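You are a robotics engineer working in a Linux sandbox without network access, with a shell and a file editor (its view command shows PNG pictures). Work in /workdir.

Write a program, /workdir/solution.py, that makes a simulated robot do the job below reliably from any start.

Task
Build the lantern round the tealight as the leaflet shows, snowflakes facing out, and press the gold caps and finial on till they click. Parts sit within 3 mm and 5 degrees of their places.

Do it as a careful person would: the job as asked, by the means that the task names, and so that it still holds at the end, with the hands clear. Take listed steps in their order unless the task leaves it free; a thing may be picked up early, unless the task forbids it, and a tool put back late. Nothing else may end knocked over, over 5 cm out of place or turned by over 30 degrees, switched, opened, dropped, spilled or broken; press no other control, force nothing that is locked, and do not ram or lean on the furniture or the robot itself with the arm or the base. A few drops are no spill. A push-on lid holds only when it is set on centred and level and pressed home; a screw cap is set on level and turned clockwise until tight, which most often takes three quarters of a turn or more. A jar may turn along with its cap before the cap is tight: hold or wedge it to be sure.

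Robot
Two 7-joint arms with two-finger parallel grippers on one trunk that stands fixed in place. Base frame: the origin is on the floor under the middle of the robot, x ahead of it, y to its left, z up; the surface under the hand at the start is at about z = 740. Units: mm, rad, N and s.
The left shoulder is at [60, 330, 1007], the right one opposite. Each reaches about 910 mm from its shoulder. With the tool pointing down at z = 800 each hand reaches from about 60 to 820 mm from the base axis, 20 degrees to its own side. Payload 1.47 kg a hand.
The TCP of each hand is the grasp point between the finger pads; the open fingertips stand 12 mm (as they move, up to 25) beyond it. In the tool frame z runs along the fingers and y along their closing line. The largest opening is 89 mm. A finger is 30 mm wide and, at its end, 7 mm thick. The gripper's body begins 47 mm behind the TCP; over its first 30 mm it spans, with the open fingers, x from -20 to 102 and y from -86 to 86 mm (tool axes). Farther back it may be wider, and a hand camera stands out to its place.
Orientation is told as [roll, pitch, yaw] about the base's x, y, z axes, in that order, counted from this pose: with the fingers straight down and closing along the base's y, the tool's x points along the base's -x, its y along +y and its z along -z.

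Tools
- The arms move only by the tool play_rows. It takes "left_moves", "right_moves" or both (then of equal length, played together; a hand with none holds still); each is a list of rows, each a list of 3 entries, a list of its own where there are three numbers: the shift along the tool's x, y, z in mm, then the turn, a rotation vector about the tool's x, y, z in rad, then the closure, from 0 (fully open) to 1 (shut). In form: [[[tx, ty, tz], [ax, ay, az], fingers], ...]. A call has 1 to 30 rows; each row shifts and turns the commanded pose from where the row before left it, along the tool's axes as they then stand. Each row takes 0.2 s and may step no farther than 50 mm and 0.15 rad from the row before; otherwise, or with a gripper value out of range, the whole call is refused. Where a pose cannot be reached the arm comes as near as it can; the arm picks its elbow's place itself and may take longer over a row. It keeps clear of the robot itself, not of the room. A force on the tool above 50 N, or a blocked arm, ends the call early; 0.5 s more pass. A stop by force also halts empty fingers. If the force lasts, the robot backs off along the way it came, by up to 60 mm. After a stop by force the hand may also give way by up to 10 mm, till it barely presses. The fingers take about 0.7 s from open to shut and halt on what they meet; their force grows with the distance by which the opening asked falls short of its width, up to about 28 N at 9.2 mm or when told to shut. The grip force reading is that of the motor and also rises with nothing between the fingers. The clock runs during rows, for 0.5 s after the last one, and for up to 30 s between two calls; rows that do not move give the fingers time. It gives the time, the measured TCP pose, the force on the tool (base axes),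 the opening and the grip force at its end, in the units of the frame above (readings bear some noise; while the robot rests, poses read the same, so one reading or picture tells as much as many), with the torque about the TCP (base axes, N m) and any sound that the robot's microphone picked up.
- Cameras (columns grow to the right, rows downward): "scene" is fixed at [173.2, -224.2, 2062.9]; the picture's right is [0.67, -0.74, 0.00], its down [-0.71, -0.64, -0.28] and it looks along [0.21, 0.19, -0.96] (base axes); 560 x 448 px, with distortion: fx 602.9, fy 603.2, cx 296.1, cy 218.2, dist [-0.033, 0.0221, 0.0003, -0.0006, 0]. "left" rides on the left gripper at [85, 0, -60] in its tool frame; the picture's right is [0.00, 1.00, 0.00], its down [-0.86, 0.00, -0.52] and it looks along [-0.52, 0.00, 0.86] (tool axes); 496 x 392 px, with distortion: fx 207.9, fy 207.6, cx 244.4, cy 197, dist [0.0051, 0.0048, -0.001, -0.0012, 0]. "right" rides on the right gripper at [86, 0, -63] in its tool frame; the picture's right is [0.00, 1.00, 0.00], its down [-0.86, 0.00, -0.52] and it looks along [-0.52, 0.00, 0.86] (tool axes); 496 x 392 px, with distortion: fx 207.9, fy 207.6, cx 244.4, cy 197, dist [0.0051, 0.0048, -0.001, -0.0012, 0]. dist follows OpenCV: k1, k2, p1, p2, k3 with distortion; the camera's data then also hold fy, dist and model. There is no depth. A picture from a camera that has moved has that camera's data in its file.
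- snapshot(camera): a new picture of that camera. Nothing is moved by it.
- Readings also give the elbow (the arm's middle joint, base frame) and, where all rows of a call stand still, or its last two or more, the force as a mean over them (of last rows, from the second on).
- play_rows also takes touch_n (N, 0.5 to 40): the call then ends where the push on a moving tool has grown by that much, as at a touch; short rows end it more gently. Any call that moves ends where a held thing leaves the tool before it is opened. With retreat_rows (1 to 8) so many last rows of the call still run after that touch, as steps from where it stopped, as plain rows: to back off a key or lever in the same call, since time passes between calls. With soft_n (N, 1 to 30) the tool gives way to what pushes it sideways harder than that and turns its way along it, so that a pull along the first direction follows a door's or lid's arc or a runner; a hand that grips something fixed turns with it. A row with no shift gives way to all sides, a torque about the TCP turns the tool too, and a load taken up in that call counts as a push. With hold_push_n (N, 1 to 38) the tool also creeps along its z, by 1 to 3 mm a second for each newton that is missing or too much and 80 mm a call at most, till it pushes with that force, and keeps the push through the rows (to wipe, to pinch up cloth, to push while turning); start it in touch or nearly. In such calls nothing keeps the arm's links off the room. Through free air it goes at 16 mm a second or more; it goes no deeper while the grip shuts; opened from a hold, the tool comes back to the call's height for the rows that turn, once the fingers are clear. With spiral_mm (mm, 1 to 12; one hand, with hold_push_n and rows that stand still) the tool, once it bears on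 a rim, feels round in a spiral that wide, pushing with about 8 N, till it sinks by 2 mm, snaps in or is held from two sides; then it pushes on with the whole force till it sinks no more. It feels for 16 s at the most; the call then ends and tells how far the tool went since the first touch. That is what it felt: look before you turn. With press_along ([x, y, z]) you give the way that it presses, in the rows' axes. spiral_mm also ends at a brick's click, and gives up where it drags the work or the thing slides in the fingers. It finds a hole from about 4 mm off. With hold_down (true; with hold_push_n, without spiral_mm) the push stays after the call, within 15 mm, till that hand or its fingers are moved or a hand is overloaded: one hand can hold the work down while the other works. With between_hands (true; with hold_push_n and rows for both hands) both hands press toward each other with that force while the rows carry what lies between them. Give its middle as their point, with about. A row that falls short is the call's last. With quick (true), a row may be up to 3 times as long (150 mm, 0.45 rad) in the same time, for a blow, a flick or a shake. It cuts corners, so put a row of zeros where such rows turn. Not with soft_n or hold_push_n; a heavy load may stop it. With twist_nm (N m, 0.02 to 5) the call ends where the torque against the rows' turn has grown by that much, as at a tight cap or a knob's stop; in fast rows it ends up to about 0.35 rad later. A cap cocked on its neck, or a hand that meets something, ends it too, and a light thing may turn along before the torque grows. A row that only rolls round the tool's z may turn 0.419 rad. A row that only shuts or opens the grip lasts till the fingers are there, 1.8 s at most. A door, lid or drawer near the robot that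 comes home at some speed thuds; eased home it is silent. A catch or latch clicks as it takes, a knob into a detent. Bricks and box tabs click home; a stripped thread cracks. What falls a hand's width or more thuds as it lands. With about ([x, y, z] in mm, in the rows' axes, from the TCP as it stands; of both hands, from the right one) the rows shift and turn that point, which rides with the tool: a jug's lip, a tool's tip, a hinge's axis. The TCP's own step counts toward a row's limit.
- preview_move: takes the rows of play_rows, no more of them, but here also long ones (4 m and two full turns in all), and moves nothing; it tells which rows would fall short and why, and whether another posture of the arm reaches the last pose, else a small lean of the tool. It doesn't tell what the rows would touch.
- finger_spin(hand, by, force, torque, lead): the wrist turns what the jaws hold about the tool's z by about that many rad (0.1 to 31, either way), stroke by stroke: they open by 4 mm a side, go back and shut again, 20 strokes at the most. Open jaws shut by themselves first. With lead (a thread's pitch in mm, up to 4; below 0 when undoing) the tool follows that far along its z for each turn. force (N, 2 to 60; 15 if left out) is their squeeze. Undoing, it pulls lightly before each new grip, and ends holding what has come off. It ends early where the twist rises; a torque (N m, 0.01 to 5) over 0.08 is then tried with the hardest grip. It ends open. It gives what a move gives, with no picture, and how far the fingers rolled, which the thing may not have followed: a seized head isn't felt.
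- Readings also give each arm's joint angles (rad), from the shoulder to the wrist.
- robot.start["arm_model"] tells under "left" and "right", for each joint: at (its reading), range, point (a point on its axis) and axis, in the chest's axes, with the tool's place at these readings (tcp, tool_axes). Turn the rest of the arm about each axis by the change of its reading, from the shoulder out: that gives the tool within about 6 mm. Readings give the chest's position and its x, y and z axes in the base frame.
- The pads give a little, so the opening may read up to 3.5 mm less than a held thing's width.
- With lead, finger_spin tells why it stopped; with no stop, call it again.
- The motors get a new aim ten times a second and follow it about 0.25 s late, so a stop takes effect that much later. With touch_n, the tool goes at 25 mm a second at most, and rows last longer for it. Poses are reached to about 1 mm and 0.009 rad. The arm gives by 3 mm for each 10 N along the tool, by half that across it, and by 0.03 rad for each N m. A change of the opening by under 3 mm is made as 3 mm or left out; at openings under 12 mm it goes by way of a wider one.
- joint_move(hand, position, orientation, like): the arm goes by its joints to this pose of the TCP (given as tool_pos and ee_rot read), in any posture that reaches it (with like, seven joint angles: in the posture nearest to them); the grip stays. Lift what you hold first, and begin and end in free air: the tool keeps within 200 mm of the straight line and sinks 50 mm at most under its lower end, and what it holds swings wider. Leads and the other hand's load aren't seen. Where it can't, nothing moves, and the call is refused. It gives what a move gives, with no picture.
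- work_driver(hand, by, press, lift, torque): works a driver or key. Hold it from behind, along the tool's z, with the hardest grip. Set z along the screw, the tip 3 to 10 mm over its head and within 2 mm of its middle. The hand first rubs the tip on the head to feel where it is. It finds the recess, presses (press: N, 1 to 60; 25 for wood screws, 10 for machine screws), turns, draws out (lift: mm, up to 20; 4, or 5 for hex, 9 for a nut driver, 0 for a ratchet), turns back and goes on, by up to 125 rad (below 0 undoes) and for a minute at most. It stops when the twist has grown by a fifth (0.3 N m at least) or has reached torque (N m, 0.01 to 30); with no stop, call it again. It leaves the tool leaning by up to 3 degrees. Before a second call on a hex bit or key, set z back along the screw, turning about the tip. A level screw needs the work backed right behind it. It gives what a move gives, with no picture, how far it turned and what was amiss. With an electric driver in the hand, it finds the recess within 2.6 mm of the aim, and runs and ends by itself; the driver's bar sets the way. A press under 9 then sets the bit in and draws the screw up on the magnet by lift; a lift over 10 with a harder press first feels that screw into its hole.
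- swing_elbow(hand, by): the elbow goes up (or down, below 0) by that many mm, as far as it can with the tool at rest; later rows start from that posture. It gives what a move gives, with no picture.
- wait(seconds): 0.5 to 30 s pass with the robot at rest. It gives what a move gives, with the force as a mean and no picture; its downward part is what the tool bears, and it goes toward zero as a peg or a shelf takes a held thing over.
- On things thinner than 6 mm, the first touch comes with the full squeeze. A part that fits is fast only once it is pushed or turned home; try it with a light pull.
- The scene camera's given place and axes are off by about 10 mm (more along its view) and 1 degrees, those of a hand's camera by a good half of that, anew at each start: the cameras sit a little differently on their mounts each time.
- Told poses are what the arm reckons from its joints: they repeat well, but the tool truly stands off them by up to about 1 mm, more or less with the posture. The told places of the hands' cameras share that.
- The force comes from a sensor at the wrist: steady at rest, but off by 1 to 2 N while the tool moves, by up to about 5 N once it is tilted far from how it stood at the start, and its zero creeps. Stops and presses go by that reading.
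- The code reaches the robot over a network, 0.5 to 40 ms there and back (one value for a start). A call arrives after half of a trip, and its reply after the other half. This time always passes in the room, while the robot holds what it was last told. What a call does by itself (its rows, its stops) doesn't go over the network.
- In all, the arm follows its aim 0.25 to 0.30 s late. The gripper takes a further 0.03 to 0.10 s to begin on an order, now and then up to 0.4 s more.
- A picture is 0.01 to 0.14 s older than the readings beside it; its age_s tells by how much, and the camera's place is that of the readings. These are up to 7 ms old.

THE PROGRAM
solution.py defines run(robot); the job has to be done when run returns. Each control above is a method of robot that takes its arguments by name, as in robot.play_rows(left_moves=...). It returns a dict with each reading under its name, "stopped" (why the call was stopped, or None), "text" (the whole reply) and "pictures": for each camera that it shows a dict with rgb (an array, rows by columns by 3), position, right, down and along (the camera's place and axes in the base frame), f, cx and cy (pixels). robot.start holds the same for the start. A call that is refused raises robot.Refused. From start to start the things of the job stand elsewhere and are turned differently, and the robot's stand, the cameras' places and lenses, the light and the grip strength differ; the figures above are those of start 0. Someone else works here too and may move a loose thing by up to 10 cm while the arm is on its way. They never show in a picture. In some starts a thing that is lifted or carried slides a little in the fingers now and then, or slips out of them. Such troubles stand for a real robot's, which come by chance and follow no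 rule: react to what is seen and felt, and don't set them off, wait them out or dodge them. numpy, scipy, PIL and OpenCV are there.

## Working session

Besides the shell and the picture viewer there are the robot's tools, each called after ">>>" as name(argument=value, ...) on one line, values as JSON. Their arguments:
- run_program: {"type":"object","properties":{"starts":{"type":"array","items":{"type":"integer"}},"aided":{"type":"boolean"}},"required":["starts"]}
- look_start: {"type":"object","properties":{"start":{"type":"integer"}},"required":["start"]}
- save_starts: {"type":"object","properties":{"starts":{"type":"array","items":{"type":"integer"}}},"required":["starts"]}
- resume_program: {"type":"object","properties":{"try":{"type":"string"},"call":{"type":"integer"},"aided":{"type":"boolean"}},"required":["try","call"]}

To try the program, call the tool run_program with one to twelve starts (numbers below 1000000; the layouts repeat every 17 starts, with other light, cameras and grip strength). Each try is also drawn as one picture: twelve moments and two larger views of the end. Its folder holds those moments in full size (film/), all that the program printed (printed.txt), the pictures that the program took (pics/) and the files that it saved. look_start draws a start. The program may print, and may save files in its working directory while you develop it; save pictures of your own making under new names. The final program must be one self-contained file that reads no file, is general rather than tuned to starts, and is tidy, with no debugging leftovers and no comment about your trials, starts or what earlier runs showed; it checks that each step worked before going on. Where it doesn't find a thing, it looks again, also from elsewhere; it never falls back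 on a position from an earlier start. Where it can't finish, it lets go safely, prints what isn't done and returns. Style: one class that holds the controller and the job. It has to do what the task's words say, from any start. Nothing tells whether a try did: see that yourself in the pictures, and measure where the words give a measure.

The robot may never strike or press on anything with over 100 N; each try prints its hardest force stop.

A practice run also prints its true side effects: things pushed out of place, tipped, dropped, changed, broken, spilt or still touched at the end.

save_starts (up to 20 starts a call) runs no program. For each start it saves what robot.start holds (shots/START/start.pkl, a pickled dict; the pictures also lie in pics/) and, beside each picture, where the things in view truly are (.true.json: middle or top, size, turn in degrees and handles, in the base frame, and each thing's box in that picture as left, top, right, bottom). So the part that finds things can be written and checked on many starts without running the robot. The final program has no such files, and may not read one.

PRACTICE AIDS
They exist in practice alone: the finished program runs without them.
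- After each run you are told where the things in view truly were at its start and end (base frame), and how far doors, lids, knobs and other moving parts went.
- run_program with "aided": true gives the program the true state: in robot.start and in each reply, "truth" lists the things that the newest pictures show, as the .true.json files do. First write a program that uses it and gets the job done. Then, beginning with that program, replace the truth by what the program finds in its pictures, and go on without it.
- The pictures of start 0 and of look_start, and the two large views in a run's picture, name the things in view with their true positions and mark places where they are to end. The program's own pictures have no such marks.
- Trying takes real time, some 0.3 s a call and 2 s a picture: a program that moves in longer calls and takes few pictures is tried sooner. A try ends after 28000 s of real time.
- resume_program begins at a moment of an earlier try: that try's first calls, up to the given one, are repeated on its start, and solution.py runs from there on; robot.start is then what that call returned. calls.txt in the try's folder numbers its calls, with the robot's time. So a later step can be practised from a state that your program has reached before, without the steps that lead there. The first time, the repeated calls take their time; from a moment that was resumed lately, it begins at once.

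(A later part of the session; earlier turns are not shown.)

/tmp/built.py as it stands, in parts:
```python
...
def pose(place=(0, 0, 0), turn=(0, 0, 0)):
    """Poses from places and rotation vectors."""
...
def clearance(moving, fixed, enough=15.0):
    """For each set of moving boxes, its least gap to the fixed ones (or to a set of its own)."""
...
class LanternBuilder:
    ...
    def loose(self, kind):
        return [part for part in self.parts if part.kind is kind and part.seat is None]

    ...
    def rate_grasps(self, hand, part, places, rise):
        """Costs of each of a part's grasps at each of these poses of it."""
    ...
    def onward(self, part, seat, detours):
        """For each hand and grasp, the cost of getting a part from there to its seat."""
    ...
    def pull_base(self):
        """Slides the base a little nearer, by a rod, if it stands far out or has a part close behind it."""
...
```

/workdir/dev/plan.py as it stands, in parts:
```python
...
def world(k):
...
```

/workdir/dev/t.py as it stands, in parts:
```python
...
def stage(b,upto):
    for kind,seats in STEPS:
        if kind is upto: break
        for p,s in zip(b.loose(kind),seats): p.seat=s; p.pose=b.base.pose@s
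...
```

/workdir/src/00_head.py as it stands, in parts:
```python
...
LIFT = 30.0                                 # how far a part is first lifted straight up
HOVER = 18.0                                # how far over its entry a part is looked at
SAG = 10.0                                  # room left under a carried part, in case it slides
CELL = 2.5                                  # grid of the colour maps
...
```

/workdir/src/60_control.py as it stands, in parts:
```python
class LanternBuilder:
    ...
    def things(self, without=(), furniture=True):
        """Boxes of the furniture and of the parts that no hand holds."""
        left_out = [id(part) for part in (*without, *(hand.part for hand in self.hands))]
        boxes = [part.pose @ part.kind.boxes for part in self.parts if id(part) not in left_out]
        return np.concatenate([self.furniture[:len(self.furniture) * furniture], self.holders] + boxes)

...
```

```bash
cd /workdir; cat src/75_finding.py src/70_seeing.py
```

```text
    # ------------------------------------------------------------ finding things

    def on_mat(self, points, margin=0.0):
        return (abs(apply(inv(self.mat.pose), points)[..., :2]) < np.add(MAT_HALF, margin)).all(-1)

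    def ground(self, point):
        """The height of the mat or the table under a point."""
        return self.mat.pose[2, 3] + MAT_THICKNESS * self.on_mat(point)

    def nearest(self, views, point, count):
        """Those views that show a point from nearest by."""
        seen = [(apply(chained(world_chain(view)), point), view) for view in views]
        seen = [(norm(at), view) for at, view in seen if at[2] > 20 and in_picture(view, project(view, at), 20)]
        return [view for _, view in sorted(seen, key=lambda pair: pair[0])[:count]]

    def find_leaflet(self, views):
        """The box of the leaflet: in the leaning plane behind the mat where its colours agree best."""
        across, behind = np.arange(-450, 451, 5.0), np.arange(0, 150, 4.0)
        page = np.stack(np.meshgrid([0.0], across, np.arange(20, 300, 6.0), indexing="ij"), -1)[0]
        foot, lean = self.mat.pose @ pose((MAT_HALF[0], 0, 0)), pitched(LEAFLET_LEAN)
        colour = np.array([(votes(views, apply(foot @ pose((gap, 0, 0)) @ lean, page))[[GREEN, WOOD]] ** 3).sum((0, 2))
                           for gap in behind])
        planes = list(product(behind, np.arange(-0.25, 0.25, 0.01)))
        rows = np.array([np.round((gap - slope * across) / 4) for gap, slope in planes], int)
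        agreed = colour[rows.clip(0, len(behind) - 1), np.arange(len(across))]
        best = agreed.sum(1).argmax()
        middle = np.average(across, weights=agreed[best] ** 2 + 1e-6)
        gap, slope = planes[best]
        return foot @ pose((gap, 0, 0)) @ yawed(slope) @ lean @ box((-3, 150), (middle - 245, middle + 265), (0, 340))

    def map_room(self, views, height):
        """Finds the mat, the leaflet behind it and the cloth beside it; returns the colour maps."""
        maps = ColourMaps(views, (600, 0), (400, 640))
        patches = maps.patches(maps[height + MAT_THICKNESS][BLUE] > 0.5)
        if not patches or (abs(patches[0][2] - MAT_HALF) > 40).any():
            raise Trouble("the mat is not to be seen")
        self.mat = Record(kind=MAT, pose=up(height) @ patches[0][1])
        leaflet = self.find_leaflet(views)
        beside = ~self.on_mat(maps.grid, 25) & ~within(maps.grid + (0, 0, height + 20), grown(leaflet, 25)[None])
        cloths = [up(height) @ place @ box(*half, (0, 60), 10)
                  for area, place, half in maps.patches(beside & (maps[height + 20][GREEN] > 0.5)) if area > 2500]
        self.clutter = [leaflet] + cloths
        self.furnish(self.clutter, height)
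        return maps

    def candidates(self, kind, rests, maps, count, beyond=0):
        """Where on the mat, or that far beyond it, the colours hint at a part; the best first."""
        found, on_mat, table = [], self.on_mat(maps.grid), self.mat.pose[2, 3]
        around = self.on_mat(maps.grid, beyond) & ~within(maps.grid + (0, 0, table + 2), self.furniture)
        for height, allowed in ((MAT_THICKNESS, on_mat), (0, around & ~on_mat)):
            if allowed.any():
                found += maps.peaks(kind, yawed(turn_of(self.mat.pose)[2]) @ rests, table + height,
                                    count, 22, allowed)
        return sorted(found, key=lambda peak: -peak[1])[:count]

    def free(self, part):
        """Whether a part would be clear of all others."""
        others = [other.pose @ other.kind.boxes for other in self.parts if other is not part]
        return clearance((part.pose @ part.kind.boxes)[None], np.concatenate(others))[0] > -5

    def best_fit(self, kind, starts, views):
        """A part fitted to the views from each of these poses: the best one, and its support."""
        parts = [Record(kind=kind, pose=start, seat=None) for start in starts]
        shares = [support(self.refine(part, views, (4, 4, 0.4), (0.002, 0.002, 0.1), (4, 3, 2, 2, 2)))
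                  for part in parts]
        return parts[np.argmax(shares)], max(shares)

    def look_closer(self, point, distances, count=3):
        """Pictures from round a point, by whichever hand gets there."""
        views = []
        for hand in sorted(self.hands, key=lambda hand: norm(hand.arm.points[0] - point)):
            if len(views) < count:
                views += self.circle(hand, point, distances, count)
        return views

    def find(self, kind, maps, count, beyond):
        """Looks for that many parts of a kind, and adds those that it finds to the known ones."""
        found = []
        for starts, score in self.candidates(kind, kind.rests, maps, 2 * count + 1, beyond):
            views = self.nearest(maps.views, apply(starts[0], kind.middle), 10)
            if views and self.free(Record(kind=kind, pose=starts[0])):
                part, share = self.best_fit(kind, starts, views)
                found.append(Record(part=part, share=share, score=score + share, starts=starts))
        for guess in sorted(found, key=lambda guess: -guess.score):
            part, share = guess.part, guess.share
            if not count or guess.score < 0.8 or not self.free(part):
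                continue
            if share < 0.6:
                part, share = self.best_fit(kind, [part.pose, *guess.starts], self.look_over(part, (210, 250)))
            self.parts += [part] * int(share > 0.55)
            self.log("found", kind.name, part.pose[:3, 3], float(guess.score), guess.share, share)
            count -= int(share > 0.55)

    def greenness(self, panel, views):
        """How much greener a panel looks from its y side than from the other."""
        points, total = apply(panel.pose, PANEL.face), 0
        others = box_planes(self.things([panel], furniture=False))
        for view in views:
            eye = inv(chained(world_chain(view)))[:3, 3]
            shares = votes([view], points[None])[:, 0] @ ~blocked(points, eye, others) / len(points)
            facing = unit(eye - points.mean(0)) @ panel.pose[:3, 1]
            total += (shares[GREEN] - shares[GREY] - shares[LIGHT]) * np.sign(facing) * (abs(facing) > 0.15)
        return total

    def face_snowflakes(self, panel, views):
        """Turns a panel's pose so that its y points to the green side with the snowflakes."""
        green = self.greenness(panel, views)
        if abs(green) < 0.6:
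            green += self.greenness(panel, self.look_closer(apply(panel.pose, PANEL.middle), (210, 250), 4))
        self.log("green", float(green))
        if green < 0:
            panel.pose = panel.pose @ yawed(np.pi)

    def identify(self, guesses, views, shift, turn):
        """Of guesses of a kind and a pose, the one that fits the views best: its score and the part."""
        def trial(kind, start, reaches):
            part = Record(kind=kind, pose=start, seat=None)
            sights = self.refine(part, views, shift, turn, reaches)
            score = support(sights)
            return (score + 2 * gold_overlap(sights)) / 2.55 if kind in (CAP, FINIAL) else score, part, sights

        if not views:
            return 0, None
        trials = sorted((trial(kind, start, (6, 4, 3)) for kind, start in guesses), key=lambda t: -t[0])
        trials = sorted((trial(part.kind, part.pose, (3, 2, 2)) for _, part, _ in trials[:8]), key=lambda t: -t[0])
        self.log("identify", apply(trials[0][1].pose, trials[0][1].kind.middle), *[f"{p.kind.name[:3]}{np.degrees(np.arccos(p.pose[2,2].clip(-1,1))):.0f}/{np.degrees(np.arctan2(p.pose[1,2],p.pose[0,2])):.0f}:{s:.2f}" for s, p, _ in trials], sights=trials[0][2])
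        return trials[0][:2]

    def look_over(self, part, distances, count=3):
        """Close pictures of what may be a part, taken so as to keep clear of it."""
        self.parts.append(part)
        views = self.look_closer(apply(part.pose, part.kind.middle), distances, count)
        self.parts.pop()
        return views

    def identify_gold(self, place, views):
        """Which gold part rests near a place, and how: its score and the part."""
        maps = ColourMaps(views, place[:2], (22, 22))
        patches = maps.patches(maps[place[2] + 8][GOLD] > 0.7)
        spot = up(place[2]) @ patches[0][1] if patches else pose(place)
        guesses = [(kind, spot @ rest) for kind in (CAP, FINIAL) for rest in kind.rests]
        return self.identify(guesses, views, (3, 3, 0.4), (0.02, 0.02, 0.25))

    def find_gold(self, maps):
        """Looks closely at the gold spots on the mat and round it till no cap or finial is missing."""
        views = []
        for starts, _ in self.candidates(CAP, EYE[None], maps, self.missing(CAP) + self.missing(FINIAL) + 3, 130):
            spot = Record(kind=CAP, pose=starts[0])
            if self.missing(CAP) + self.missing(FINIAL) > 0 and self.free(spot):
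                place = spot.pose[:3, 3]
                close = [view for view in self.nearest(views, place, 3) if norm(view.tool[:3, 3] - place) < 120]
                if len(close) < 3:
                    close = self.look_over(spot, (160, 190))
                    views += close
                score, part = self.identify_gold(place, close)
                if score > 0.62 and self.free(part):
                    self.parts.append(part)

    def find_fallen(self, kind, maps):
        """Looks for a part that has fallen, and may lie anyhow and on top of other things."""
        found, chance = [], np.random.default_rng(0)
        for starts, agreement in maps.strays(kind, self.mat.pose[2, 3], grown(self.things(), 1), 8):
            views = self.nearest(maps.views, apply(starts[0], kind.middle), 6)
            score, part = self.identify([(kind, start) for start in starts], views, 4, 0.15)
            found += [(score + agreement, part)] * int(score > 0.3)
        for _, part in sorted(found, key=lambda guess: -guess[0])[:3]:
            views = self.look_over(part, np.add((150, 190), 1.2 * kind.radius), 4)
            for jolt in (0, 3, 3, 2, 0) if views else ():
                turns = [EYE] * 24 if jolt else kind.lookalikes
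                steps = chance.normal(size=(2, len(turns), 3)) * jolt
                turns = [EYE, *(pose(steps[0], steps[1] / kind.radius) @ turns)]
                starts = part.pose @ pose(kind.middle) @ turns @ pose(-kind.middle)
                score, part = self.identify([(kind, start) for start in starts], views, 3, 0.15)
            if views and score > 0.65:
                self.parts.append(part)
                return

    def calibrate(self):
        """Finds the base, and from it how each camera truly sits on its hand; returns the views."""
        left, right = self.hands
        views = self.survey(right) + self.survey(left)
        for hand in self.hands:
            hand.white = table_colour([view for view in views if view.hand is hand])
        found = self.candidates(BASE, BASE.rests, self.map_room(views, TABLE_HEIGHT), 1)
        if not found:
            raise Trouble("the base is not to be seen")
        self.base = Record(kind=BASE, pose=found[0][0][0], seat=EYE)
        self.parts = [self.base]
        self.furniture = np.concatenate([self.furniture, [self.mat.pose @ box(*MAT_HALF, (0, 108))]])
        close = [view for hand in (left, right)
                 for view in self.circle(hand, self.base.pose[:3, 3] + (0, 0, 16), (215, 250, 290), 7)]
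        sights = self.refine(self.base, close, (15, 15, 3), (0.001, 0.001, 0.1), (16, 12, 8, 6, 4, 3, 2, 2))
        self.log("base", self.base.pose[:3, 3], len(close), support(sights))
        if len(close) < 10 or support(sights) < 0.6:
            raise Trouble("the base is not seen well enough")
        for hand in self.hands:
            hand.camera = link(hand.camera.pose)
        for view in views:
            view.colours = None
        return views + close

    def take_stock(self, views):
        """Finds the room and the parts, and notes the stands that the posts and panels leave behind."""
        maps = self.map_room(views, self.base.pose[2, 3] - MAT_THICKNESS)
        self.refine(self.mat, views, (4, 4, 0.2), (0.0005, 0.0005, 0.02), (4, 3, 2, 2))
        self.furniture = np.concatenate([self.furniture, self.mat.pose @ MAT.boxes])
        maps = ColourMaps(views, self.mat.pose[:2, 3], np.add(MAT_HALF, 130))
        for kind, count, beyond in ((FRAME, 1, 130), (ROOF, 1, 130), (TEALIGHT, 1, 130), (POST, 4, 0), (PANEL, 4, 0)):
            self.find(kind, maps, count, beyond)
        self.holders = np.concatenate([self.holders] + [part.pose @ part.kind.stand for part in self.parts
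                                                        if part.kind in (POST, PANEL, FRAME)])
        for panel in self.loose(PANEL):
            self.face_snowflakes(panel, views)
        self.find_gold(maps)
        for kind, _ in STEPS:
            self.search(kind)

    def loose(self, kind):
        return [part for part in self.parts if part.kind is kind and part.seat is None]

    def missing(self, kind):
        """How many parts of a kind are not known to be anywhere."""
        return len(SEATS[kind.name]) - sum(part.kind is kind for part in self.parts)

    def lose(self, part):
        """Forgets where a part is, but for where to start looking."""
        for hand in self.hands:
            if hand.part is part:
                part.pose, hand.part = self.tool(hand) @ hand.hold, None
        self.parts = [other for other in self.parts if other is not part]
        self.last_seen = apply(part.pose, part.kind.middle)

    def unexplained(self, views, kind):
        """The views without the colours of the room, and of known things that look like this kind."""
        alike = [grown(part.pose @ part.kind.boxes, 1.5) for part in self.parts
                 if set(kind.colours) & set(part.kind.colours)]
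        alike = np.concatenate([self.clutter] + alike + [grown(self.holders, 2)] * (kind is FRAME))
        result = []
        for view in views:
            colours, beyond = colours_of(view).copy(), ~silhouette(view, grown(self.mat.pose @ MAT.boxes, -3))
            colours[beyond & (colours == LIGHT)] = OTHER
            colours[(beyond & (colours == WOOD) | silhouette(view, alike)) & np.isin(colours, kind.colours)] = HIDDEN
            result.append(Record(**{**vars(view), "colours": colours}))
        return result

    def at_seat(self, kind, seat, views, enough):
        """The part that the views show on a seat, or None."""
        goal = self.base.pose @ seat
        guesses = [(kind, up(height) @ goal) for height in (0, 4, 8)]
        score, part = self.identify(guesses, views, (1, 1, 2), (0.02, 0.02, 0.04))
        self.log("at seat", kind.name, float(score), part and (part.pose - goal)[:3, 3])
        if score > enough and norm(apply(part.pose, kind.middle) - apply(goal, kind.middle)) < 2.8:
            return part
        return None

    def search_views(self, kind, views):
        """Looks for missing parts of a kind in pictures: on their seats, at rest as they come, then fallen."""
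        for seat in SEATS[kind.name]:
            part = self.missing(kind) > 0 and not self.filled(kind, seat) and self.at_seat(kind, seat, views, 0.62)
            if part:
                if kind not in (CAP, FINIAL):
                    part.seat, part.pose = seat, self.base.pose @ seat
                self.parts.append(part)
        known, area = len(self.parts), (self.mat.pose[:2, 3], np.add(MAT_HALF, 130))
        if kind in (CAP, FINIAL):
            self.find_gold(ColourMaps(self.unexplained(views, kind), *area))
        elif self.missing(kind) > 0:
            self.find(kind, ColourMaps(views, *area), self.missing(kind), 130)
        if self.missing(kind) > 0:
            self.find_fallen(kind, ColourMaps(self.unexplained(views, kind), *area, doubt=1.5))
        for panel in self.parts[known:] * (kind is PANEL):
            self.face_snowflakes(panel, views)

    def search(self, kind):
        """Looks for missing parts of a kind: round where one was last, then all over the table."""
        spot, self.last_seen = self.last_seen, None
        if spot is not None:
            spot[2] = (spot[2] + 2 * self.ground(spot)) / 3
            self.search_views(kind, self.look_closer(spot, (270, 320), 4))
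        for shift in (0,) if self.loose(kind) else (0, 40):
            if self.missing(kind) > 0:
                self.search_views(kind, [view for hand in self.hands for view in self.survey(hand, shift)])

    # ------------------------------------------------------------ seeing

    def look(self, hand):
        """Takes a picture with a hand's camera."""
        picture = self.robot.snapshot(camera=hand.name)["pictures"][hand.name]
        tool, opening = self.tool(hand), float(self.reading(hand, "grip_width"))
        near = np.concatenate([grown(finger_boxes(opening), 1.5), [box((-27, 35), 55, (-120, -46))]])
        return Record(
            image=(picture["rgb"] / np.float32(255)) ** np.float32(2.2), hand=hand, opening=opening,
            focal=np.array([picture["f"], picture.get("fy", picture["f"])]),
            centre=np.array([picture["cx"], picture["cy"]]), distortion=picture.get("dist", [0] * 5),
            bodies=np.concatenate([tool @ near, self.body(self.other(hand), load=False)]),
            loads=[(each.part, self.tool(each) @ each.hold @ each.part.kind.boxes) for each in self.hands if each.part],
            tool=tool, colours=None)

    def sight(self, view, shape, chain, without=()):
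        """A shape to be fitted in a view, with all that may hide it."""
        loads = [boxes for part, boxes in view.loads if id(part) not in map(id, without)]
        covers = np.concatenate([view.bodies, self.things(without, furniture=False)] + loads)
        return Record(view=view, shape=shape, chain=chain, covers=chained(world_chain(view)) @ covers)

    def viewpoints(self, hand, target, distances, pitches=(-0.3, 0.0, 0.25, 0.5)):
        """Tool poses from which a hand's camera faces a point, with their joints and costs."""
        turns = np.array([yawed(yaw) @ pose(turn=(roll, 0, 0)) @ pitched(pitch) @ DOWN
                          for yaw in np.arange(16) * np.pi / 8
                          for pitch in pitches for roll in (0, -0.35, 0.35)])
        aims = apply(inv(hand.camera.pose), np.outer(distances, (0, -0.2, 0.98)))
        tools = (pose(target) @ turns[:, None] @ pose(-aims)).reshape(-1, 4, 4)
        joints, strain = postures(hand.arm, tools)
        tools, joints, strain = (values[strain < 4] for values in (tools, joints, strain))
        gaps = clearance(arm_boxes(hand.arm, joints, self.carried(hand)), self.things(), 30)
        return tools[gaps > 25], joints[gaps > 25], strain[gaps > 25]

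    def survey(self, hand, shift=0):
        """Pictures of a hand's half of the table from high up."""
        side, views = np.sign(hand.arm.points[0, 1]), []
        self.park(self.other(hand))
        for x, y, turn in ((440, 90, -1), (600, 250, -1), (600, 150, 1), (450, 370, 1)):
            goal = pose((x - shift, (y + shift) * side, 1085)) @ yawed(-turn * side * np.pi / 2) @ DOWN
            with suppress(Trouble):
                self.travel(hand, goal)
                views.append(self.look(hand))
        return views

    def circle(self, hand, target, distances, count):
        """Pictures of a point with the hand turned as differently as its arm allows."""
        tools, joints, strain = self.viewpoints(hand, target, distances)
        if len(tools) < count:
            return []
        cost = 0.15 * strain + norm(tools[:, :3, 3] - target, axis=1) / 400
        chosen = [cost.argmin()]
        while len(chosen) < count:
            novelty = np.min([apart(tools[i], tools)[1] for i in chosen], 0)
            chosen.append((cost - np.minimum(novelty, 1.3)).argmin())
        chosen.sort(key=lambda i: -joints[i, 6] * np.sign(self.reading(hand, "joint angles")[6]))
        self.make_room(hand, tools[chosen])
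        views = []
        for i in chosen:
            with suppress(Trouble):
                self.travel(hand, tools[i])
                views.append(self.look(hand))
        return views

    def refine(self, part, views, shift, turn, reaches=(6, 4, 3, 2, 2)):
        """Fits a part that no hand holds to the views; returns the sights."""
        middle = pose(apply(part.pose, part.kind.middle))
        chain = [link(middle, shift, turn), link(inv(middle) @ part.pose)]
        sights = [self.sight(view, part.kind.shape, world_chain(view, 0.5 * (len(views) > 1)) + chain, [part])
                  for view in views]
        fit(sights, reaches)
        part.pose = chained(chain)
        return sights
```

```bash
cd /workdir; cat dev/plan.py dev/devlib.py dev/full.py dev/mk.sh dev/ed.py; cat dev/mock.py | head -80
```

```text
# kinematic dry run of the whole job on true layouts
from data import *
import time,sys,warnings
warnings.simplefilter('ignore')
load('truth.py'); globals().update({k:v for k,v in G.items() if not k.startswith('__')})
np.set_printoptions(precision=1)
def world(k):
    b0,views,d=calibrated(k)
    try: fur,mat=pickle.load(open(f'/tmp/fur{k}.pkl','rb'))
    except Exception:
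        for h in b0.hands: h.white=table_colour([v for v in views[:8] if v.hand is h])
        b0.map_room(views,740); b0.refine(b0.mat,views,(4,4,0.2),(0.0005,0.0005,0.02),(4,3,2,2))
        fur,mat=np.concatenate([b0.furniture,b0.mat.pose@MAT.boxes]),b0.mat.pose; pickle.dump((fur,mat),open(f'/tmp/fur{k}.pkl','wb'))
    r=Mock(k); b=LanternBuilder(r); truth_world(b,d['truth']); b.furniture=fur; b.mat=Record(kind=MAT,pose=mat)
    b.holders=np.concatenate([p.pose@p.kind.stand for p in b.parts if p.kind in(POST,PANEL,FRAME)])
    for p in b.parts:
        if p.kind is FINIAL: p.pose=p.pose@up(0)
    b.look=lambda h:None; b.sight_part=lambda *a:True
    b.measure=lambda h,v,*a:Record(base=b.base.pose,sure=True)
    g=b.grasp
    def grasp(h,p,hold,w,*a):
        r.minw[h.name]=w; return g(h,p,hold,w,*a)
    b.grasp=grasp
    def press(h,goal,c): return True
    b.press=press; b.checkpoint=lambda t:0
    r.st['stopped']=None
    def lose(p):
        t=p.pose; tilt=np.arccos(np.clip(t[2,2],-1,1)); hd=np.arctan2(t[1,2],t[0,2])
        p.pose=pose((*t[:2,3],748))@(p.kind.rests[0] if tilt<0.7 else yawed(hd)@up(p.kind.widths[0]/2)@pitched(np.pi/2)@up(-p.kind.middle[2]))
    b.lose=lose; b.view_lantern=lambda:0; b.inspect=lambda k:0
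    return b,r
if __name__=='__main__':
  for k in map(int,sys.argv[1:]):
    b,r=world(k); t0=time.time(); L=[]
    def log(*a,**kw):
        if a[0]=='choice': L.append(f"{a[1][:3]}{a[2][0].upper()}{a[3]:.0f}"+'*'*bool(a[-1]))
        elif a[0] in('set down','hand over'): L.append(a[0].replace(' ',''))
        elif a[0]=='TROUBLE' and (not L or L[-1]!=f'[{a[1]}]'): L.append(f'[{a[1]}]')
    b.log=log
    try: b.build()
    except Trouble as t: L.append('FAILED')
    print(k,' '.join(L),f"t{r.st['time']:.0f} cpu{time.time()-t0:.0f}",flush=True)

import pickle,os,time as _time,traceback
np.set_printoptions(precision=1,suppress=True,linewidth=200)
_KINDS={k.name:k for k in (MAT,BASE,TEALIGHT,POST,PANEL,FRAME,CAP,ROOF,FINIAL)}
class _P(pickle.Pickler):
    def persistent_id(s,o):
        if isinstance(o,Record) and any(o is k for k in _KINDS.values()): return o.name
class _U(pickle.Unpickler):
    def persistent_load(s,p): return _KINDS[p]
class Proxy:
    def __init__(s,r,b): s.r=r; s.b=b; s.n=0; s.start=r.start; s.Refused=r.Refused; s.f=open('trace.txt','w')
    def __getattr__(s,name):
        fn=getattr(s.r,name)
        def call(**k):
            s.n+=1; r=fn(**k); s.last=r; s.b.note(r)
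            h='left' if 'left_moves' in k or k.get('hand')=='left' else 'right'
            extra={a:v for a,v in k.items() if not a.endswith('_moves')}
            if name=='snapshot': s.f.write(f"{s.n} snap {k['camera']}\n")
            elif h+'_tool_pos' in r:
                s.f.write(f"{s.n} t{r['time']:.1f} {name} {h} {len(k.get(h+'_moves',[]))} {extra} {r[h+'_tool_pos']} F{r[h+'_wrist_force']} w{r[h+'_grip_width']} {r['stopped'] or ''} {r.get('sound') or ''}\n")
            s.f.flush(); return r
        return call
def _drawn(sights,half=75,sc=2,tag=''):
    v=sights[0].view; U=[];S=[]
    for s in sights:
        T=chained(s.chain); sh=outline(v,s.shape,T,s.covers)
        U.append(project(v,apply(T,s.shape.points[sh]))); sup=getattr(s,'support',[])
        S.append(sup if len(sup)==len(sh) else np.full(len(sh),2))
    s=sights[0]; P=project(v,apply(chained(s.chain),s.shape.points)); c=(P.min(0)+P.max(0))/2
    half=int(np.clip((P.max(0)-P.min(0)).max()*0.5+25,50,190)); sc=300/(2*half)
    c=np.clip(np.round(c),0,[495,391]).astype(int); U=np.vstack(U); S=np.hstack(S)
    im=np.pad((255*v.image.clip(0,1)**(0.75/2.2)).astype(np.uint8),((half,half),(half,half),(0,0)))[c[1]:c[1]+2*half,c[0]:c[0]+2*half]
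    im=cv2.resize(im,(300,300),interpolation=cv2.INTER_CUBIC)
    for u,ok in zip((U-c+half+0.5)*sc-0.5,S):
        if abs(u).max()<999: cv2.circle(im,tuple(np.round(u*16).astype(int).tolist()),12,[(255,0,0),(0,255,0),(255,255,0)][int(ok)],-1,cv2.LINE_AA,4)
    cv2.putText(im,str(tag),(4,14),0,0.45,(255,255,0),1)
    return im
class Dev(LanternBuilder):
    def __init__(s,r):
        s.truth={}; s.logf=open('log.txt','w'); s.t0=_time.time(); s.k=0
        for d in ('ck','ov','vw'): os.makedirs(d,exist_ok=True)
        p=Proxy(r,s)
        if r.start['time']>0:
            d=_U(open(open('/workdir/dev/resume.txt').read().strip(),'rb')).load()
            p.n=d.pop('calls'); s.__dict__.update(d); s.robot=p; s.state=r.start; s.resumed=True
        else:
            super().__init__(p); s.note(r.start); s.resumed=False
    def note(s,r):
        for t in r.get('truth') or []:
            s.truth[(t['name'],)+tuple(np.round(np.array(t['centre'])/12))]=t
    def dump(s):
        d={k:v for k,v in s.__dict__.items() if k not in('robot','logf','t0','resumed')}; d['calls']=s.robot.n
        d['state']={k:v for k,v in s.state.items() if k!='pictures'}
        return d
    def checkpoint(s,tag):
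        _P(open(f'ck/{s.robot.n}.pkl','wb')).dump(s.dump()); s.log('== CK',tag,f"t{s.state['time']:.0f} real{_time.time()-s.t0:.0f}")
    def look(s,hand):
        v=super().look(hand); v.n=s.robot.n; d=s.dump()
        d={k:x for k,x in d.items() if k not in('views','truth')}
        _P(open(f'vw/{v.n}.pkl','wb')).dump(dict(b=d,hand=hand.name,pic=s.robot.last['pictures'][hand.name],truth=s.robot.last.get('truth')))
        return v
    def log(s,*a,sights=None):
        s.logf.write(f'{s.robot.n} '+' '.join(f'{x:.2f}' if isinstance(x,float) else str(x) for x in a)+'\n'); s.logf.flush()
        if sights:
            for v in {id(x.view):x.view for x in sights}.values():
                s.k+=1; cv2.imwrite(f'ov/{v.n:04d}_{s.k}.png',_drawn([x for x in sights if x.view is v],tag=f'{v.n} {a[0]} {v.hand.name}')[...,::-1])
def run(robot):
    b=Dev(robot)
    try: b.run()
    except Exception: b.log(traceback.format_exc()); raise
    b.log('END',f"t{b.state['time']:.0f} real{_time.time()-b.t0:.0f}")
#!/bin/sh
# mk.sh [dev file ...]: builds solution.py from src, with dev files appended
cd /workdir; cat src/*.py > solution.py
for f in "$@"; do cat dev/$f >> solution.py; done
python -c "import ast;ast.parse(open('solution.py').read())" && wc -l solution.py
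def sub(f,a,b):
    import glob
    f=f if '/' in f else glob.glob(f'/workdir/src/{f}*')[0]
    s=open(f).read(); assert s.count(a)==1,(f,a,s.count(a)); open(f,'w').write(s.replace(a,b))
import pickle,glob,json,numpy as np
np.set_printoptions(precision=2,suppress=True,linewidth=200)
G={}
def load(*extra):
    src=''.join(open(f).read() for f in sorted(glob.glob('/workdir/src/*.py')))+''.join(open('/workdir/dev/'+e).read() for e in extra)
    open('/tmp/built.py','w').write(src)
    exec(compile(src,'/tmp/built.py','exec'),G); return G
class Mock:
    class Refused(Exception): pass
    def __init__(s,k):
        s.start=pickle.load(open(f'/workdir/shots/{k}/start.pkl','rb')); s.st=dict(s.start); s.st.pop('pictures')
        s.arm={h:G['make_arm'](s.start['arm_model'][h],s.start) for h in('left','right')}
        s.T={h:G['pose'](s.st[h+'_tool_pos'],G['Rotation'].from_euler('xyz',s.st[h+'_ee_rot']).as_rotvec())@G['DOWN'] for h in s.arm}
        s.minw={'left':0,'right':0}
    def play_rows(s,**k):
        for h in s.arm:
            rows=k.get(h+'_moves')
            if not rows: continue
            assert len(rows)<=30
            for t,r,g in rows:
                assert np.linalg.norm(t)<=50 and np.linalg.norm(r)<=0.15,(t,r)
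                s.T[h]=s.T[h]@G['pose'](t,r); s.st['time']+=0.2
            s.st['time']+=0.5
            s.st[h+'_grip_width']=max(88.8*(1-g),s.minw[h]); s.st[h+'_tool_pos']=s.T[h][:3,3].tolist()
            s.st[h+'_ee_rot']=G['Rotation'].from_matrix((s.T[h]@G['DOWN'])[:3,:3]).as_euler('xyz').tolist()
            q,c=G['postures'](s.arm[h],s.T[h][None]); s.st[h+'_joint angles']=q[0].tolist(); s.st[h+'_elbow']=G['forward'](s.arm[h],q)[1][0,3].tolist()
        s.st=dict(s.st); return s.st
    def preview_move(s,**k): return {'text':'ok'}
    def swing_elbow(s,**k): return s.st
```

```bash
cd /workdir/dev; sed -i 's/^HOVER = 18.0 /HOVER = 14.0 /' ../src/00_head.py; (timeout 280 python plan.py 0 1 8 > /tmp/a.txt 2>&1 &  timeout 280 python plan.py 9 11 > /tmp/b.txt 2>&1; wait); cat /tmp/a.txt /tmp/b.txt
```

```text
0 teaL2 posL0 posL1 posL1 posL1 panL0 panL1 panL0 panL1 croR2 capR4 capL4 capR6 capL36* setdown capL9 rooR1 [no clear way for the left arm] FAILED t461 cpu28
1 teaR2 posR1 posR1 posR0 posR0 panR26* handover handover panR4 panR31* handover handover [no clear way for the right arm] FAILED t310 cpu29
8 teaL6 posL1 posR1 posR0 posR0 panR1 panL1 panL1 panL1 croR2 capR3 capR4 capR3 capR8 rooR0 [no finial can be taken hold of] FAILED t444 cpu27
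9 teaR7 posR1 posR1 posR0 posR0 panR26* handover handover panL2 panL8 [a pose is out of the left arm's reach] FAILED t280 cpu19
11 teaR2 posL2 posR1 posR1 posR1 panR27* handover handover [a pose is out of the right arm's reach] FAILED t211 cpu16
```

```bash
cd /workdir/dev; sed -i 's/^SAG = 10.0 /SAG = 0.0  /' ../src/00_head.py; (timeout 280 python plan.py 0 1 8 > /tmp/a.txt 2>&1 &  timeout 280 python plan.py 9 11 > /tmp/b.txt 2>&1; wait); cat /tmp/a.txt /tmp/b.txt; cat ../src/30_arm.py
```

```text
0 teaL2 posL0 posL1 posL1 posL1 panL0 panL1 panL0 panL1 croR2 capR4 capL4 capR6 capL36* setdown capL9 rooR1 [no clear way for the left arm] FAILED t457 cpu26
1 teaR2 posR1 posR1 posR0 posR0 panR26* handover handover panR4 panR31* handover handover panL6* croR2 capR4 capR3 capR3 capR3 rooR1 finR34* setdown finR7 t551 cpu52
8 teaL6 posL1 posR1 posR0 posR0 panR1 panL1 panL1 panL1 croR2 capR3 capR4 capR3 capR8 rooR0 [no finial can be taken hold of] FAILED t441 cpu27
9 teaR7 posR1 posR1 posR0 posR0 panR26* handover handover panL2 panL8 panL7* croR2 capR5 capR4 capR3 [no cap can be taken hold of] FAILED t437 cpu53
11 teaR2 posL2 posR1 posR1 posR1 panR27* handover handover [a pose is out of the right arm's reach] FAILED t210 cpu15

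# ---------------------------------------------------------------- arm and gripper

def fingertip(opening):
    """How far the fingertips stand beyond the TCP; they swing on links 55 mm long."""
    return np.sqrt(55.0 ** 2 - (opening / 2 - 8.9) ** 2) - 30.0


def finger_boxes(opening):
    tip, half = fingertip(opening), opening / 2
    knuckle_y = np.interp(opening, (0, 18, 38, WIDEST), (52, 60, 68, 86))
    knuckle_z = np.interp(opening, (0, 18, 38, WIDEST), (-40, -42, -48, -68))
    boxes = [box(8, knuckle_y, (-80, knuckle_z + 10), 2)]
    for side in (-1, 1):
        pad = side * half, side * (half + 7)
        boxes += [box(15, pad, (tip - 39, tip - 2)),
                  box(13, pad, (tip - 39, tip)),
                  box(11, (side * half, side * (half + 13)), (tip - 40, tip - 10)),
                  box(15, (side * half, side * (half + 19)), (-50, tip - 36)),
                  box(8, (side * half, side * (knuckle_y + half + 19) / 2),
                      (-60, (knuckle_z + tip - 20) / 2))]
    return np.array(boxes)


def hand_boxes(opening):
    """Fingers, body, camera and wrist in the tool frame, the larger pieces with a margin."""
    body = [box((-27, 33), 55, (-80, -47), 3), box((-33, 35), 55, (-120, -80), 3),
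            box((-39, 38), 55, (-165, -120), 5), box((-59, -30), 19, (-123, -79), 5),
            box((68, 113), 22, (-103, -55), 7), box((30, 105), 16, (-135, -85), 7),
            box(45, 45, (-295, -165), 8)]
    return np.concatenate([finger_boxes(opening), body])


def make_arm(model, start):
    """An arm's joints as twists in the base frame."""
    chest = pose(start["chest position"])
    chest[:3, :3] = np.transpose(start["chest axes"])
    points = apply(chest, np.array(model["point"], float))
    axes = unit(np.array(model["axis"], float) @ chest[:3, :3].T)
    twists = np.zeros((7, 4, 4))
    twists[:, :3, :3] = np.cross(axes[:, None], -np.eye(3))
    twists[:, :3, 3] = np.cross(points, axes)
    tool = pose(model["tcp"], Rotation.from_matrix(np.transpose(model["tool_axes"])).as_rotvec())
    low, high = np.transpose(model["range"])
    return Record(at=np.array(model["at"]), points=points, axes=axes, twists=twists,
                  tool=chest @ tool, low=low, high=high)


def forward(arm, joints):
    """Tool poses, and the joints' points and axes, for rows of joint angles."""
    angle = (joints - arm.at)[..., None, None]
    frames = EYE + np.sin(angle) * arm.twists + (1 - np.cos(angle)) * (arm.twists @ arm.twists)
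    for i in range(1, 7):
        frames[:, i] = frames[:, i - 1] @ frames[:, i]
    points = (frames[..., :3, :3] @ arm.points[..., None])[..., 0] + frames[..., :3, 3]
    axes = (frames[..., :3, :3] @ arm.axes[..., None])[..., 0]
    return frames[:, 6] @ arm.tool, points, axes


def postures(arm, tools):
    """Joint angles with the elbow on top for tool poses, and how awkward each posture is."""
    bent = np.array([[0.0, 0.1, 0.0, 1.5, 0.0, 1.3, 0.0]])
    joints = np.repeat(bent, len(tools), 0)
    wrist = tools[:, :3, 3] - 247 * tools[:, :3, 2] - arm.points[0]
    seed = forward(arm, bent)[0][0, :3, 3] - arm.points[0]
    bearing = np.arctan2(wrist[:, 1], wrist[:, 0]) - np.arctan2(seed[1], seed[0])
    joints[:, 0] = np.angle(np.exp(1j * bearing)) * arm.axes[0, 2]
    free, low = [0, 1, 3, 4, 5], np.maximum(arm.low + 0.1, (-9, -9, -9, 0.46, -9, -9, -9))
    missed = np.full(len(tools), np.inf)
    busy = np.flatnonzero(norm(wrist, axis=1) < 740)
    for _ in range(30):
        now, points, axes = forward(arm, joints[busy])
        goal, along = tools[busy], now[:, None, :3, 2]
        error = np.c_[(goal - now)[:, :3, 3], 250 * (goal - now)[:, :3, 2]]
        slope = np.concatenate([np.cross(axes, now[:, None, :3, 3] - points),
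                                250 * np.cross(axes, along)], 2)[:, free]
        missed[busy] = norm(error, axis=1)
        normal = slope @ slope.swapaxes(1, 2) + np.eye(5) * (4 + 20 * missed[busy, None, None])
        step = np.linalg.solve(normal, slope @ error[..., None])[..., 0]
        joints[busy[:, None], free] += np.clip(step, -0.5, 0.5)
        joints = np.clip(joints, low, arm.high - 0.1)
        busy = busy[missed[busy] > 0.02]
    rest = inv(forward(arm, joints)[0]) @ tools
    joints[:, 6] = np.arctan2(rest[:, 1, 0], rest[:, 0, 0]) * (arm.axes[6] @ arm.tool[:3, 2])
    strain = (np.maximum(0, 0.9 - joints[:, 3]) * 5 + np.maximum(0, 0.7 - joints[:, 5]) * 4
              + np.maximum(0, abs(joints[:, 6]) - 2.0) * 2
              + np.maximum(0, abs(joints[:, 4]) - 1.2) + np.maximum(0, joints[:, 3] - 2.6) * 4)
    fine = (missed < 0.3) & (joints[:, 5] > 0.25) & (abs(joints[:, 6]) < arm.high[6] - 0.35)
    return joints, np.where(fine, strain, np.inf)


def arm_boxes(arm, joints, carried):
    """Boxes of the links and of what the wrist carries, for rows of joint angles."""
    tools, points, _ = forward(arm, joints)
    elbow, wrist = points[:, 3], points[:, 5]
    links = [beam(points[:, 1], elbow, 65), beam(elbow, wrist + 45 * unit(wrist - elbow), 58)]
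    return np.concatenate([tools[:, None] @ carried, np.stack(links, 1)], 1)
```

```bash
cd /workdir; ls -la . dev runs 2>/dev/null | head -90; git status 2>&1 | head -3
```

```text
.:
total 44
drwxr-xr-x  8 agent agent 4096 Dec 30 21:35 .
drwxr-xr-x 22 root  root  4096 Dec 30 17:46 ..
drwxr-xr-x  2 agent agent 4096 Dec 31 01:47 dev
-rw-r--r--  1 agent agent  702 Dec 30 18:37 mont.py
drwxr-xr-x  2 agent agent 4096 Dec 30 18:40 pics
drwxr-xr-x 43 agent agent 4096 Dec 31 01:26 runs
drwxr-xr-x 19 agent agent 4096 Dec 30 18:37 shots
-rw-r--r--  1 agent agent  581 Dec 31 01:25 solution.py
drwxr-xr-x  2 agent agent 4096 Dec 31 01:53 src
drwxr-xr-x  3 agent agent 4096 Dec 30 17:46 start0
-rw-r--r--  1 agent agent  653 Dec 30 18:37 tab.py

dev:
total 200
drwxr-xr-x 2 agent agent  4096 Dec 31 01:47 .
drwxr-xr-x 8 agent agent  4096 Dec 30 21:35 ..
-rw-r--r-- 1 agent agent  2036 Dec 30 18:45 base.py
-rw-r--r-- 1 agent agent   457 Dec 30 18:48 cal0.pkl
-rw-r--r-- 1 agent agent  5664 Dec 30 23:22 cals.pkl
-rw-r--r-- 1 agent agent   846 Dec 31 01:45 ck.py
-rw-r--r-- 1 agent agent 29743 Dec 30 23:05 ck283.pkl
-rw-r--r-- 1 agent agent  1293 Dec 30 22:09 collect.py
-rw-r--r-- 1 agent agent   800 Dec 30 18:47 crop.py
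-rw-r--r-- 1 agent agent  2653 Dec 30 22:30 data.py
-rw-r--r-- 1 agent agent  3918 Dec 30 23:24 devlib.py
-rw-r--r-- 1 agent agent  2436 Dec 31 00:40 e1.py
-rw-r--r-- 1 agent agent   187 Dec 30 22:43 ed.py
-rw-r--r-- 1 agent agent   180 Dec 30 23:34 full.py
-rw-r--r-- 1 agent agent  1217 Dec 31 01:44 gold.py
-rw-r--r-- 1 agent agent   626 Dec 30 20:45 kin.py
-rwxr-xr-x 1 agent agent   259 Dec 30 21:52 mk.sh
-rw-r--r-- 1 agent agent  1644 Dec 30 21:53 mock.py
-rw-r--r-- 1 agent agent   509 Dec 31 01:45 ov.py
-rw-r--r-- 1 agent agent  2084 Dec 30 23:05 phys.py
-rw-r--r-- 1 agent agent  2172 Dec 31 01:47 plan.py
-rw-r--r-- 1 agent agent    23 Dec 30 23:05 resume.txt
-rw-r--r-- 1 agent agent  1079 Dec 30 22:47 servo.py
-rw-r--r-- 1 agent agent  1860 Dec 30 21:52 stress.py
-rw-r--r-- 1 agent agent   664 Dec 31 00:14 t.py
-rw-r--r-- 1 agent agent   484 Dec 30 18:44 t1.py
-rw-r--r-- 1 agent agent  1845 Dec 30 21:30 t10.py
-rw-r--r-- 1 agent agent   796 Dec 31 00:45 t14.py
-rw-r--r-- 1 agent agent  1470 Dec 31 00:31 t2.py
-rw-r--r-- 1 agent agent  1279 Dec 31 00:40 t3.py
-rw-r--r-- 1 agent agent   965 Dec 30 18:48 t4.py
-rw-r--r-- 1 agent agent  1634 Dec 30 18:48 t5.py
-rw-r--r-- 1 agent agent  1239 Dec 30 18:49 t6.py
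-rw-r--r-- 1 agent agent  1987 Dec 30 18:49 t7.py
-rw-r--r-- 1 agent agent  1225 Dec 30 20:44 t8.py
-rw-r--r-- 1 agent agent   658 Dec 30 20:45 t9.py
-rw-r--r-- 1 agent agent  1313 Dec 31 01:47 truth.py
-rw-r--r-- 1 agent agent  1068 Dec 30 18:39 view.py
-rw-r--r-- 1 agent agent  4815 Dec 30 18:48 vis.py

runs:
total 172
drwxr-xr-x 43 agent agent 4096 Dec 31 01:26 .
drwxr-xr-x  8 agent agent 4096 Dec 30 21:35 ..
drwxr-xr-x  4 agent agent 4096 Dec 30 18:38 002_start0
drwxr-xr-x  4 agent agent 4096 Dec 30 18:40 003_start0
drwxr-xr-x  4 agent agent 4096 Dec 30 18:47 004_start0
drwxr-xr-x  4 agent agent 4096 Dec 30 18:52 005_start0
drwxr-xr-x  4 agent agent 4096 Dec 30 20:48 006_start0
drwxr-xr-x  4 agent agent 4096 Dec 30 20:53 007_start0
drwxr-xr-x  4 agent agent 4096 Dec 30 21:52 008_start0
drwxr-xr-x  4 agent agent 4096 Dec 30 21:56 009_start0
drwxr-xr-x  4 agent agent 4096 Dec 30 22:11 010_start0
drwxr-xr-x  4 agent agent 4096 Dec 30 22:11 010_start1
drwxr-xr-x  4 agent agent 4096 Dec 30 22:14 011_start2
drwxr-xr-x  4 agent agent 4096 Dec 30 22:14 011_start3
drwxr-xr-x  4 agent agent 4096 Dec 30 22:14 011_start4
drwxr-xr-x  4 agent agent 4096 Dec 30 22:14 011_start5
drwxr-xr-x  4 agent agent 4096 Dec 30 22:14 011_start6
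drwxr-xr-x  4 agent agent 4096 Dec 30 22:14 011_start7
drwxr-xr-x  4 agent agent 4096 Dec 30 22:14 011_start8
drwxr-xr-x  4 agent agent 4096 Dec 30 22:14 011_start9
drwxr-xr-x  4 agent agent 4096 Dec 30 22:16 012_start10
drwxr-xr-x  4 agent agent 4096 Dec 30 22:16 012_start11
drwxr-xr-x  4 agent agent 4096 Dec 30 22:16 012_start12
drwxr-xr-x  4 agent agent 4096 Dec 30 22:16 012_start13
drwxr-xr-x  4 agent agent 4096 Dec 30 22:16 012_start14
drwxr-xr-x  4 agent agent 4096 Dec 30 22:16 012_start15
drwxr-xr-x  4 agent agent 4096 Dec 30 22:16 012_start16
drwxr-xr-x  7 agent agent 4096 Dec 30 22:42 013_start0
drwxr-xr-x  7 agent agent 4096 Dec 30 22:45 014_start0
drwxr-xr-x  7 agent agent 4096 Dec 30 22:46 015_start0
drwxr-xr-x  7 agent agent 4096 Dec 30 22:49 016_start0
bash: line 289: git: command not found
```

```bash
cd /workdir; mkdir -p bak; cp -r src bak/a; cat dev/truth.py dev/t.py; cd dev; cat > d1.py <<'E'
from t import *
for k in (8,):
    b,r=world(k); stage(b,FINIAL)
    p=b.loose(FINIAL)[0]; print(p.pose, b.mat.pose[:3,3], b.base.pose[:3,3])
    for h in b.hands:
        c=b.rate_grasps(h,p,p.pose@FINIAL.symmetry,LIFT); print(h.name,np.isfinite(c).sum(),c.min())
    print(len(FINIAL.grasps))
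    print(b.onward(p,SEATS['finial'][0],True).min(1))
E
python d1.py
```

```text
KINDS={'battery tealight':TEALIGHT,'grooved post':POST,'snowflake panel':PANEL,'crown frame':FRAME,'lantern roof':ROOF,'corner cap':CAP,'pointed finial':FINIAL}
HEIGHT={'tealight':34,'post':100,'panel':100,'crown frame':6,'roof':53,'cap':16,'finial':28}
def truth_parts(things):
    parts=[]
    for t in things:
        k=KINDS.get(t['name'])
        if k is None: continue
        yaw=np.radians(t['yaw'])+(np.pi if k is PANEL else 0); tilt=np.radians(t['tilt']) if t['tilt']>20 else 0
        T=pose(t['centre'])@yawed(yaw)@pitched(tilt)@up(-HEIGHT[k.name]/2)
        if not tilt and k is not FRAME: T[2,3]=t['foot_top_z'][0]
        parts.append(Record(kind=k,pose=T,seat=None))
    return parts
def truth_world(b,things):
    b.parts=truth_parts(things)
    posts=[p for p in b.parts if p.kind is POST]
    roof=[p for p in b.parts if p.kind is ROOF]
    c=np.array([posts[0].pose[0,3]+155,max(p.pose[1,3] for p in posts)-300]) if len(posts)==4 else roof[0].pose[:2,3]+(-45,290)
    b.base=Record(kind=BASE,pose=pose((*c,748)),seat=EYE); b.parts.append(b.base)
    B=b.base.pose
    b.furniture=np.concatenate([b.furniture,[B@box((-207,125),(-337,339),(-8,0)),B@pose((165,0,-8))@pitched(0.52)@box((0,100),400,(0,310))]])
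    b.holders=np.array([p.pose@box(30,6,(0,12)) for p in b.parts if p.kind is PANEL])
from plan import *
def stage(b,upto):
    for kind,seats in STEPS:
        if kind is upto: break
        for p,s in zip(b.loose(kind),seats): p.seat=s; p.pose=b.base.pose@s
if __name__=='__main__':
  for k in (0,6):
    b,r=world(k); stage(b,CAP); b.log=lambda *a,**k:0
    for h in b.hands: b.park(h)
    caps=b.loose(CAP); print([ (p.pose[:3,3],p.pose[:3,2]) for p in caps])
    seats=STEPS[4][1]
    part=caps[0]
    tilt=np.degrees(np.arccos(-CAP.tools[:,2,2]))
    for s in seats:
        t=time.time(); c=b.onward(part,s,False)
        print((b.base.pose@s)[:3,3],[sorted(set(np.round(tilt[np.isfinite(x)]).astype(int).tolist())) for x in c],time.time()-t)
[[  0.   -0.4   0.9 719.1]
 [  0.    0.9   0.4 -55.5]
 [ -1.    0.    0.  758. ]
 [  0.    0.    0.    1. ]] [570.  -69.5 740.2] [610. -70. 748.]
left 0 inf
right 0 inf
335
[2.6 1.6]
```

```bash
cd /workdir/dev; cat > d1.py <<'E'
from t import *
for k in (8,9,11,1):
    b,r=world(k); b.log=lambda *a,**k:0
    print(k,b.base.pose[:3,3]); 
    base=b.base; middle=base.pose[:3,3]
    shifts = pose(np.outer(np.arange(12, 39, 2), (-1, 0, 0)))
    swept = (shifts @ pose(middle) @ box((-100, 0), 66, (2, 30)))[:, None]
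    print(clearance(swept, b.things([base])))
    print(len(BASE.grasps))
    places = base.pose @ BASE.symmetry
    print([b.rate_grasps(hand, base, places, 0).min() for hand in b.hands])
    b.pull_base(); print(b.base.pose[:3,3])
E
python d1.py
```

```text
8 [610. -70. 748.]
[1.8 1.8 1.8 1.8 1.8 1.8 1.8 1.8 1.8 1.8 1.8 1.8 1.8 1.8]
12
[np.float64(0.3454612176301167), np.float64(0.3720761584038085)]
[610. -70. 748.]
9 [ 710. -120.  748.]
[2.4 2.4 2.4 2.4 2.4 2.4 2.4 2.4 2.4 2.4 2.4 2.4 2.4 2.4]
12
[np.float64(0.315730005972218), np.float64(0.4209046240574604)]
[ 710. -120.  748.]
11 [710. -70. 748.]
[2. 2. 2. 2. 2. 2. 2. 2. 2. 2. 2. 2. 2. 2.]
12
[np.float64(0.26933066858685123), np.float64(0.4455236406078228)]
[710. -70. 748.]
1 [ 710. -170.  748.]
[2.3 2.3 2.3 2.3 2.3 2.3 2.3 2.3 2.3 2.3 2.3 2.3 2.3 2.3]
12
[np.float64(1.0698523782508338), np.float64(0.43045364022064775)]
[ 710. -170.  748.]
```

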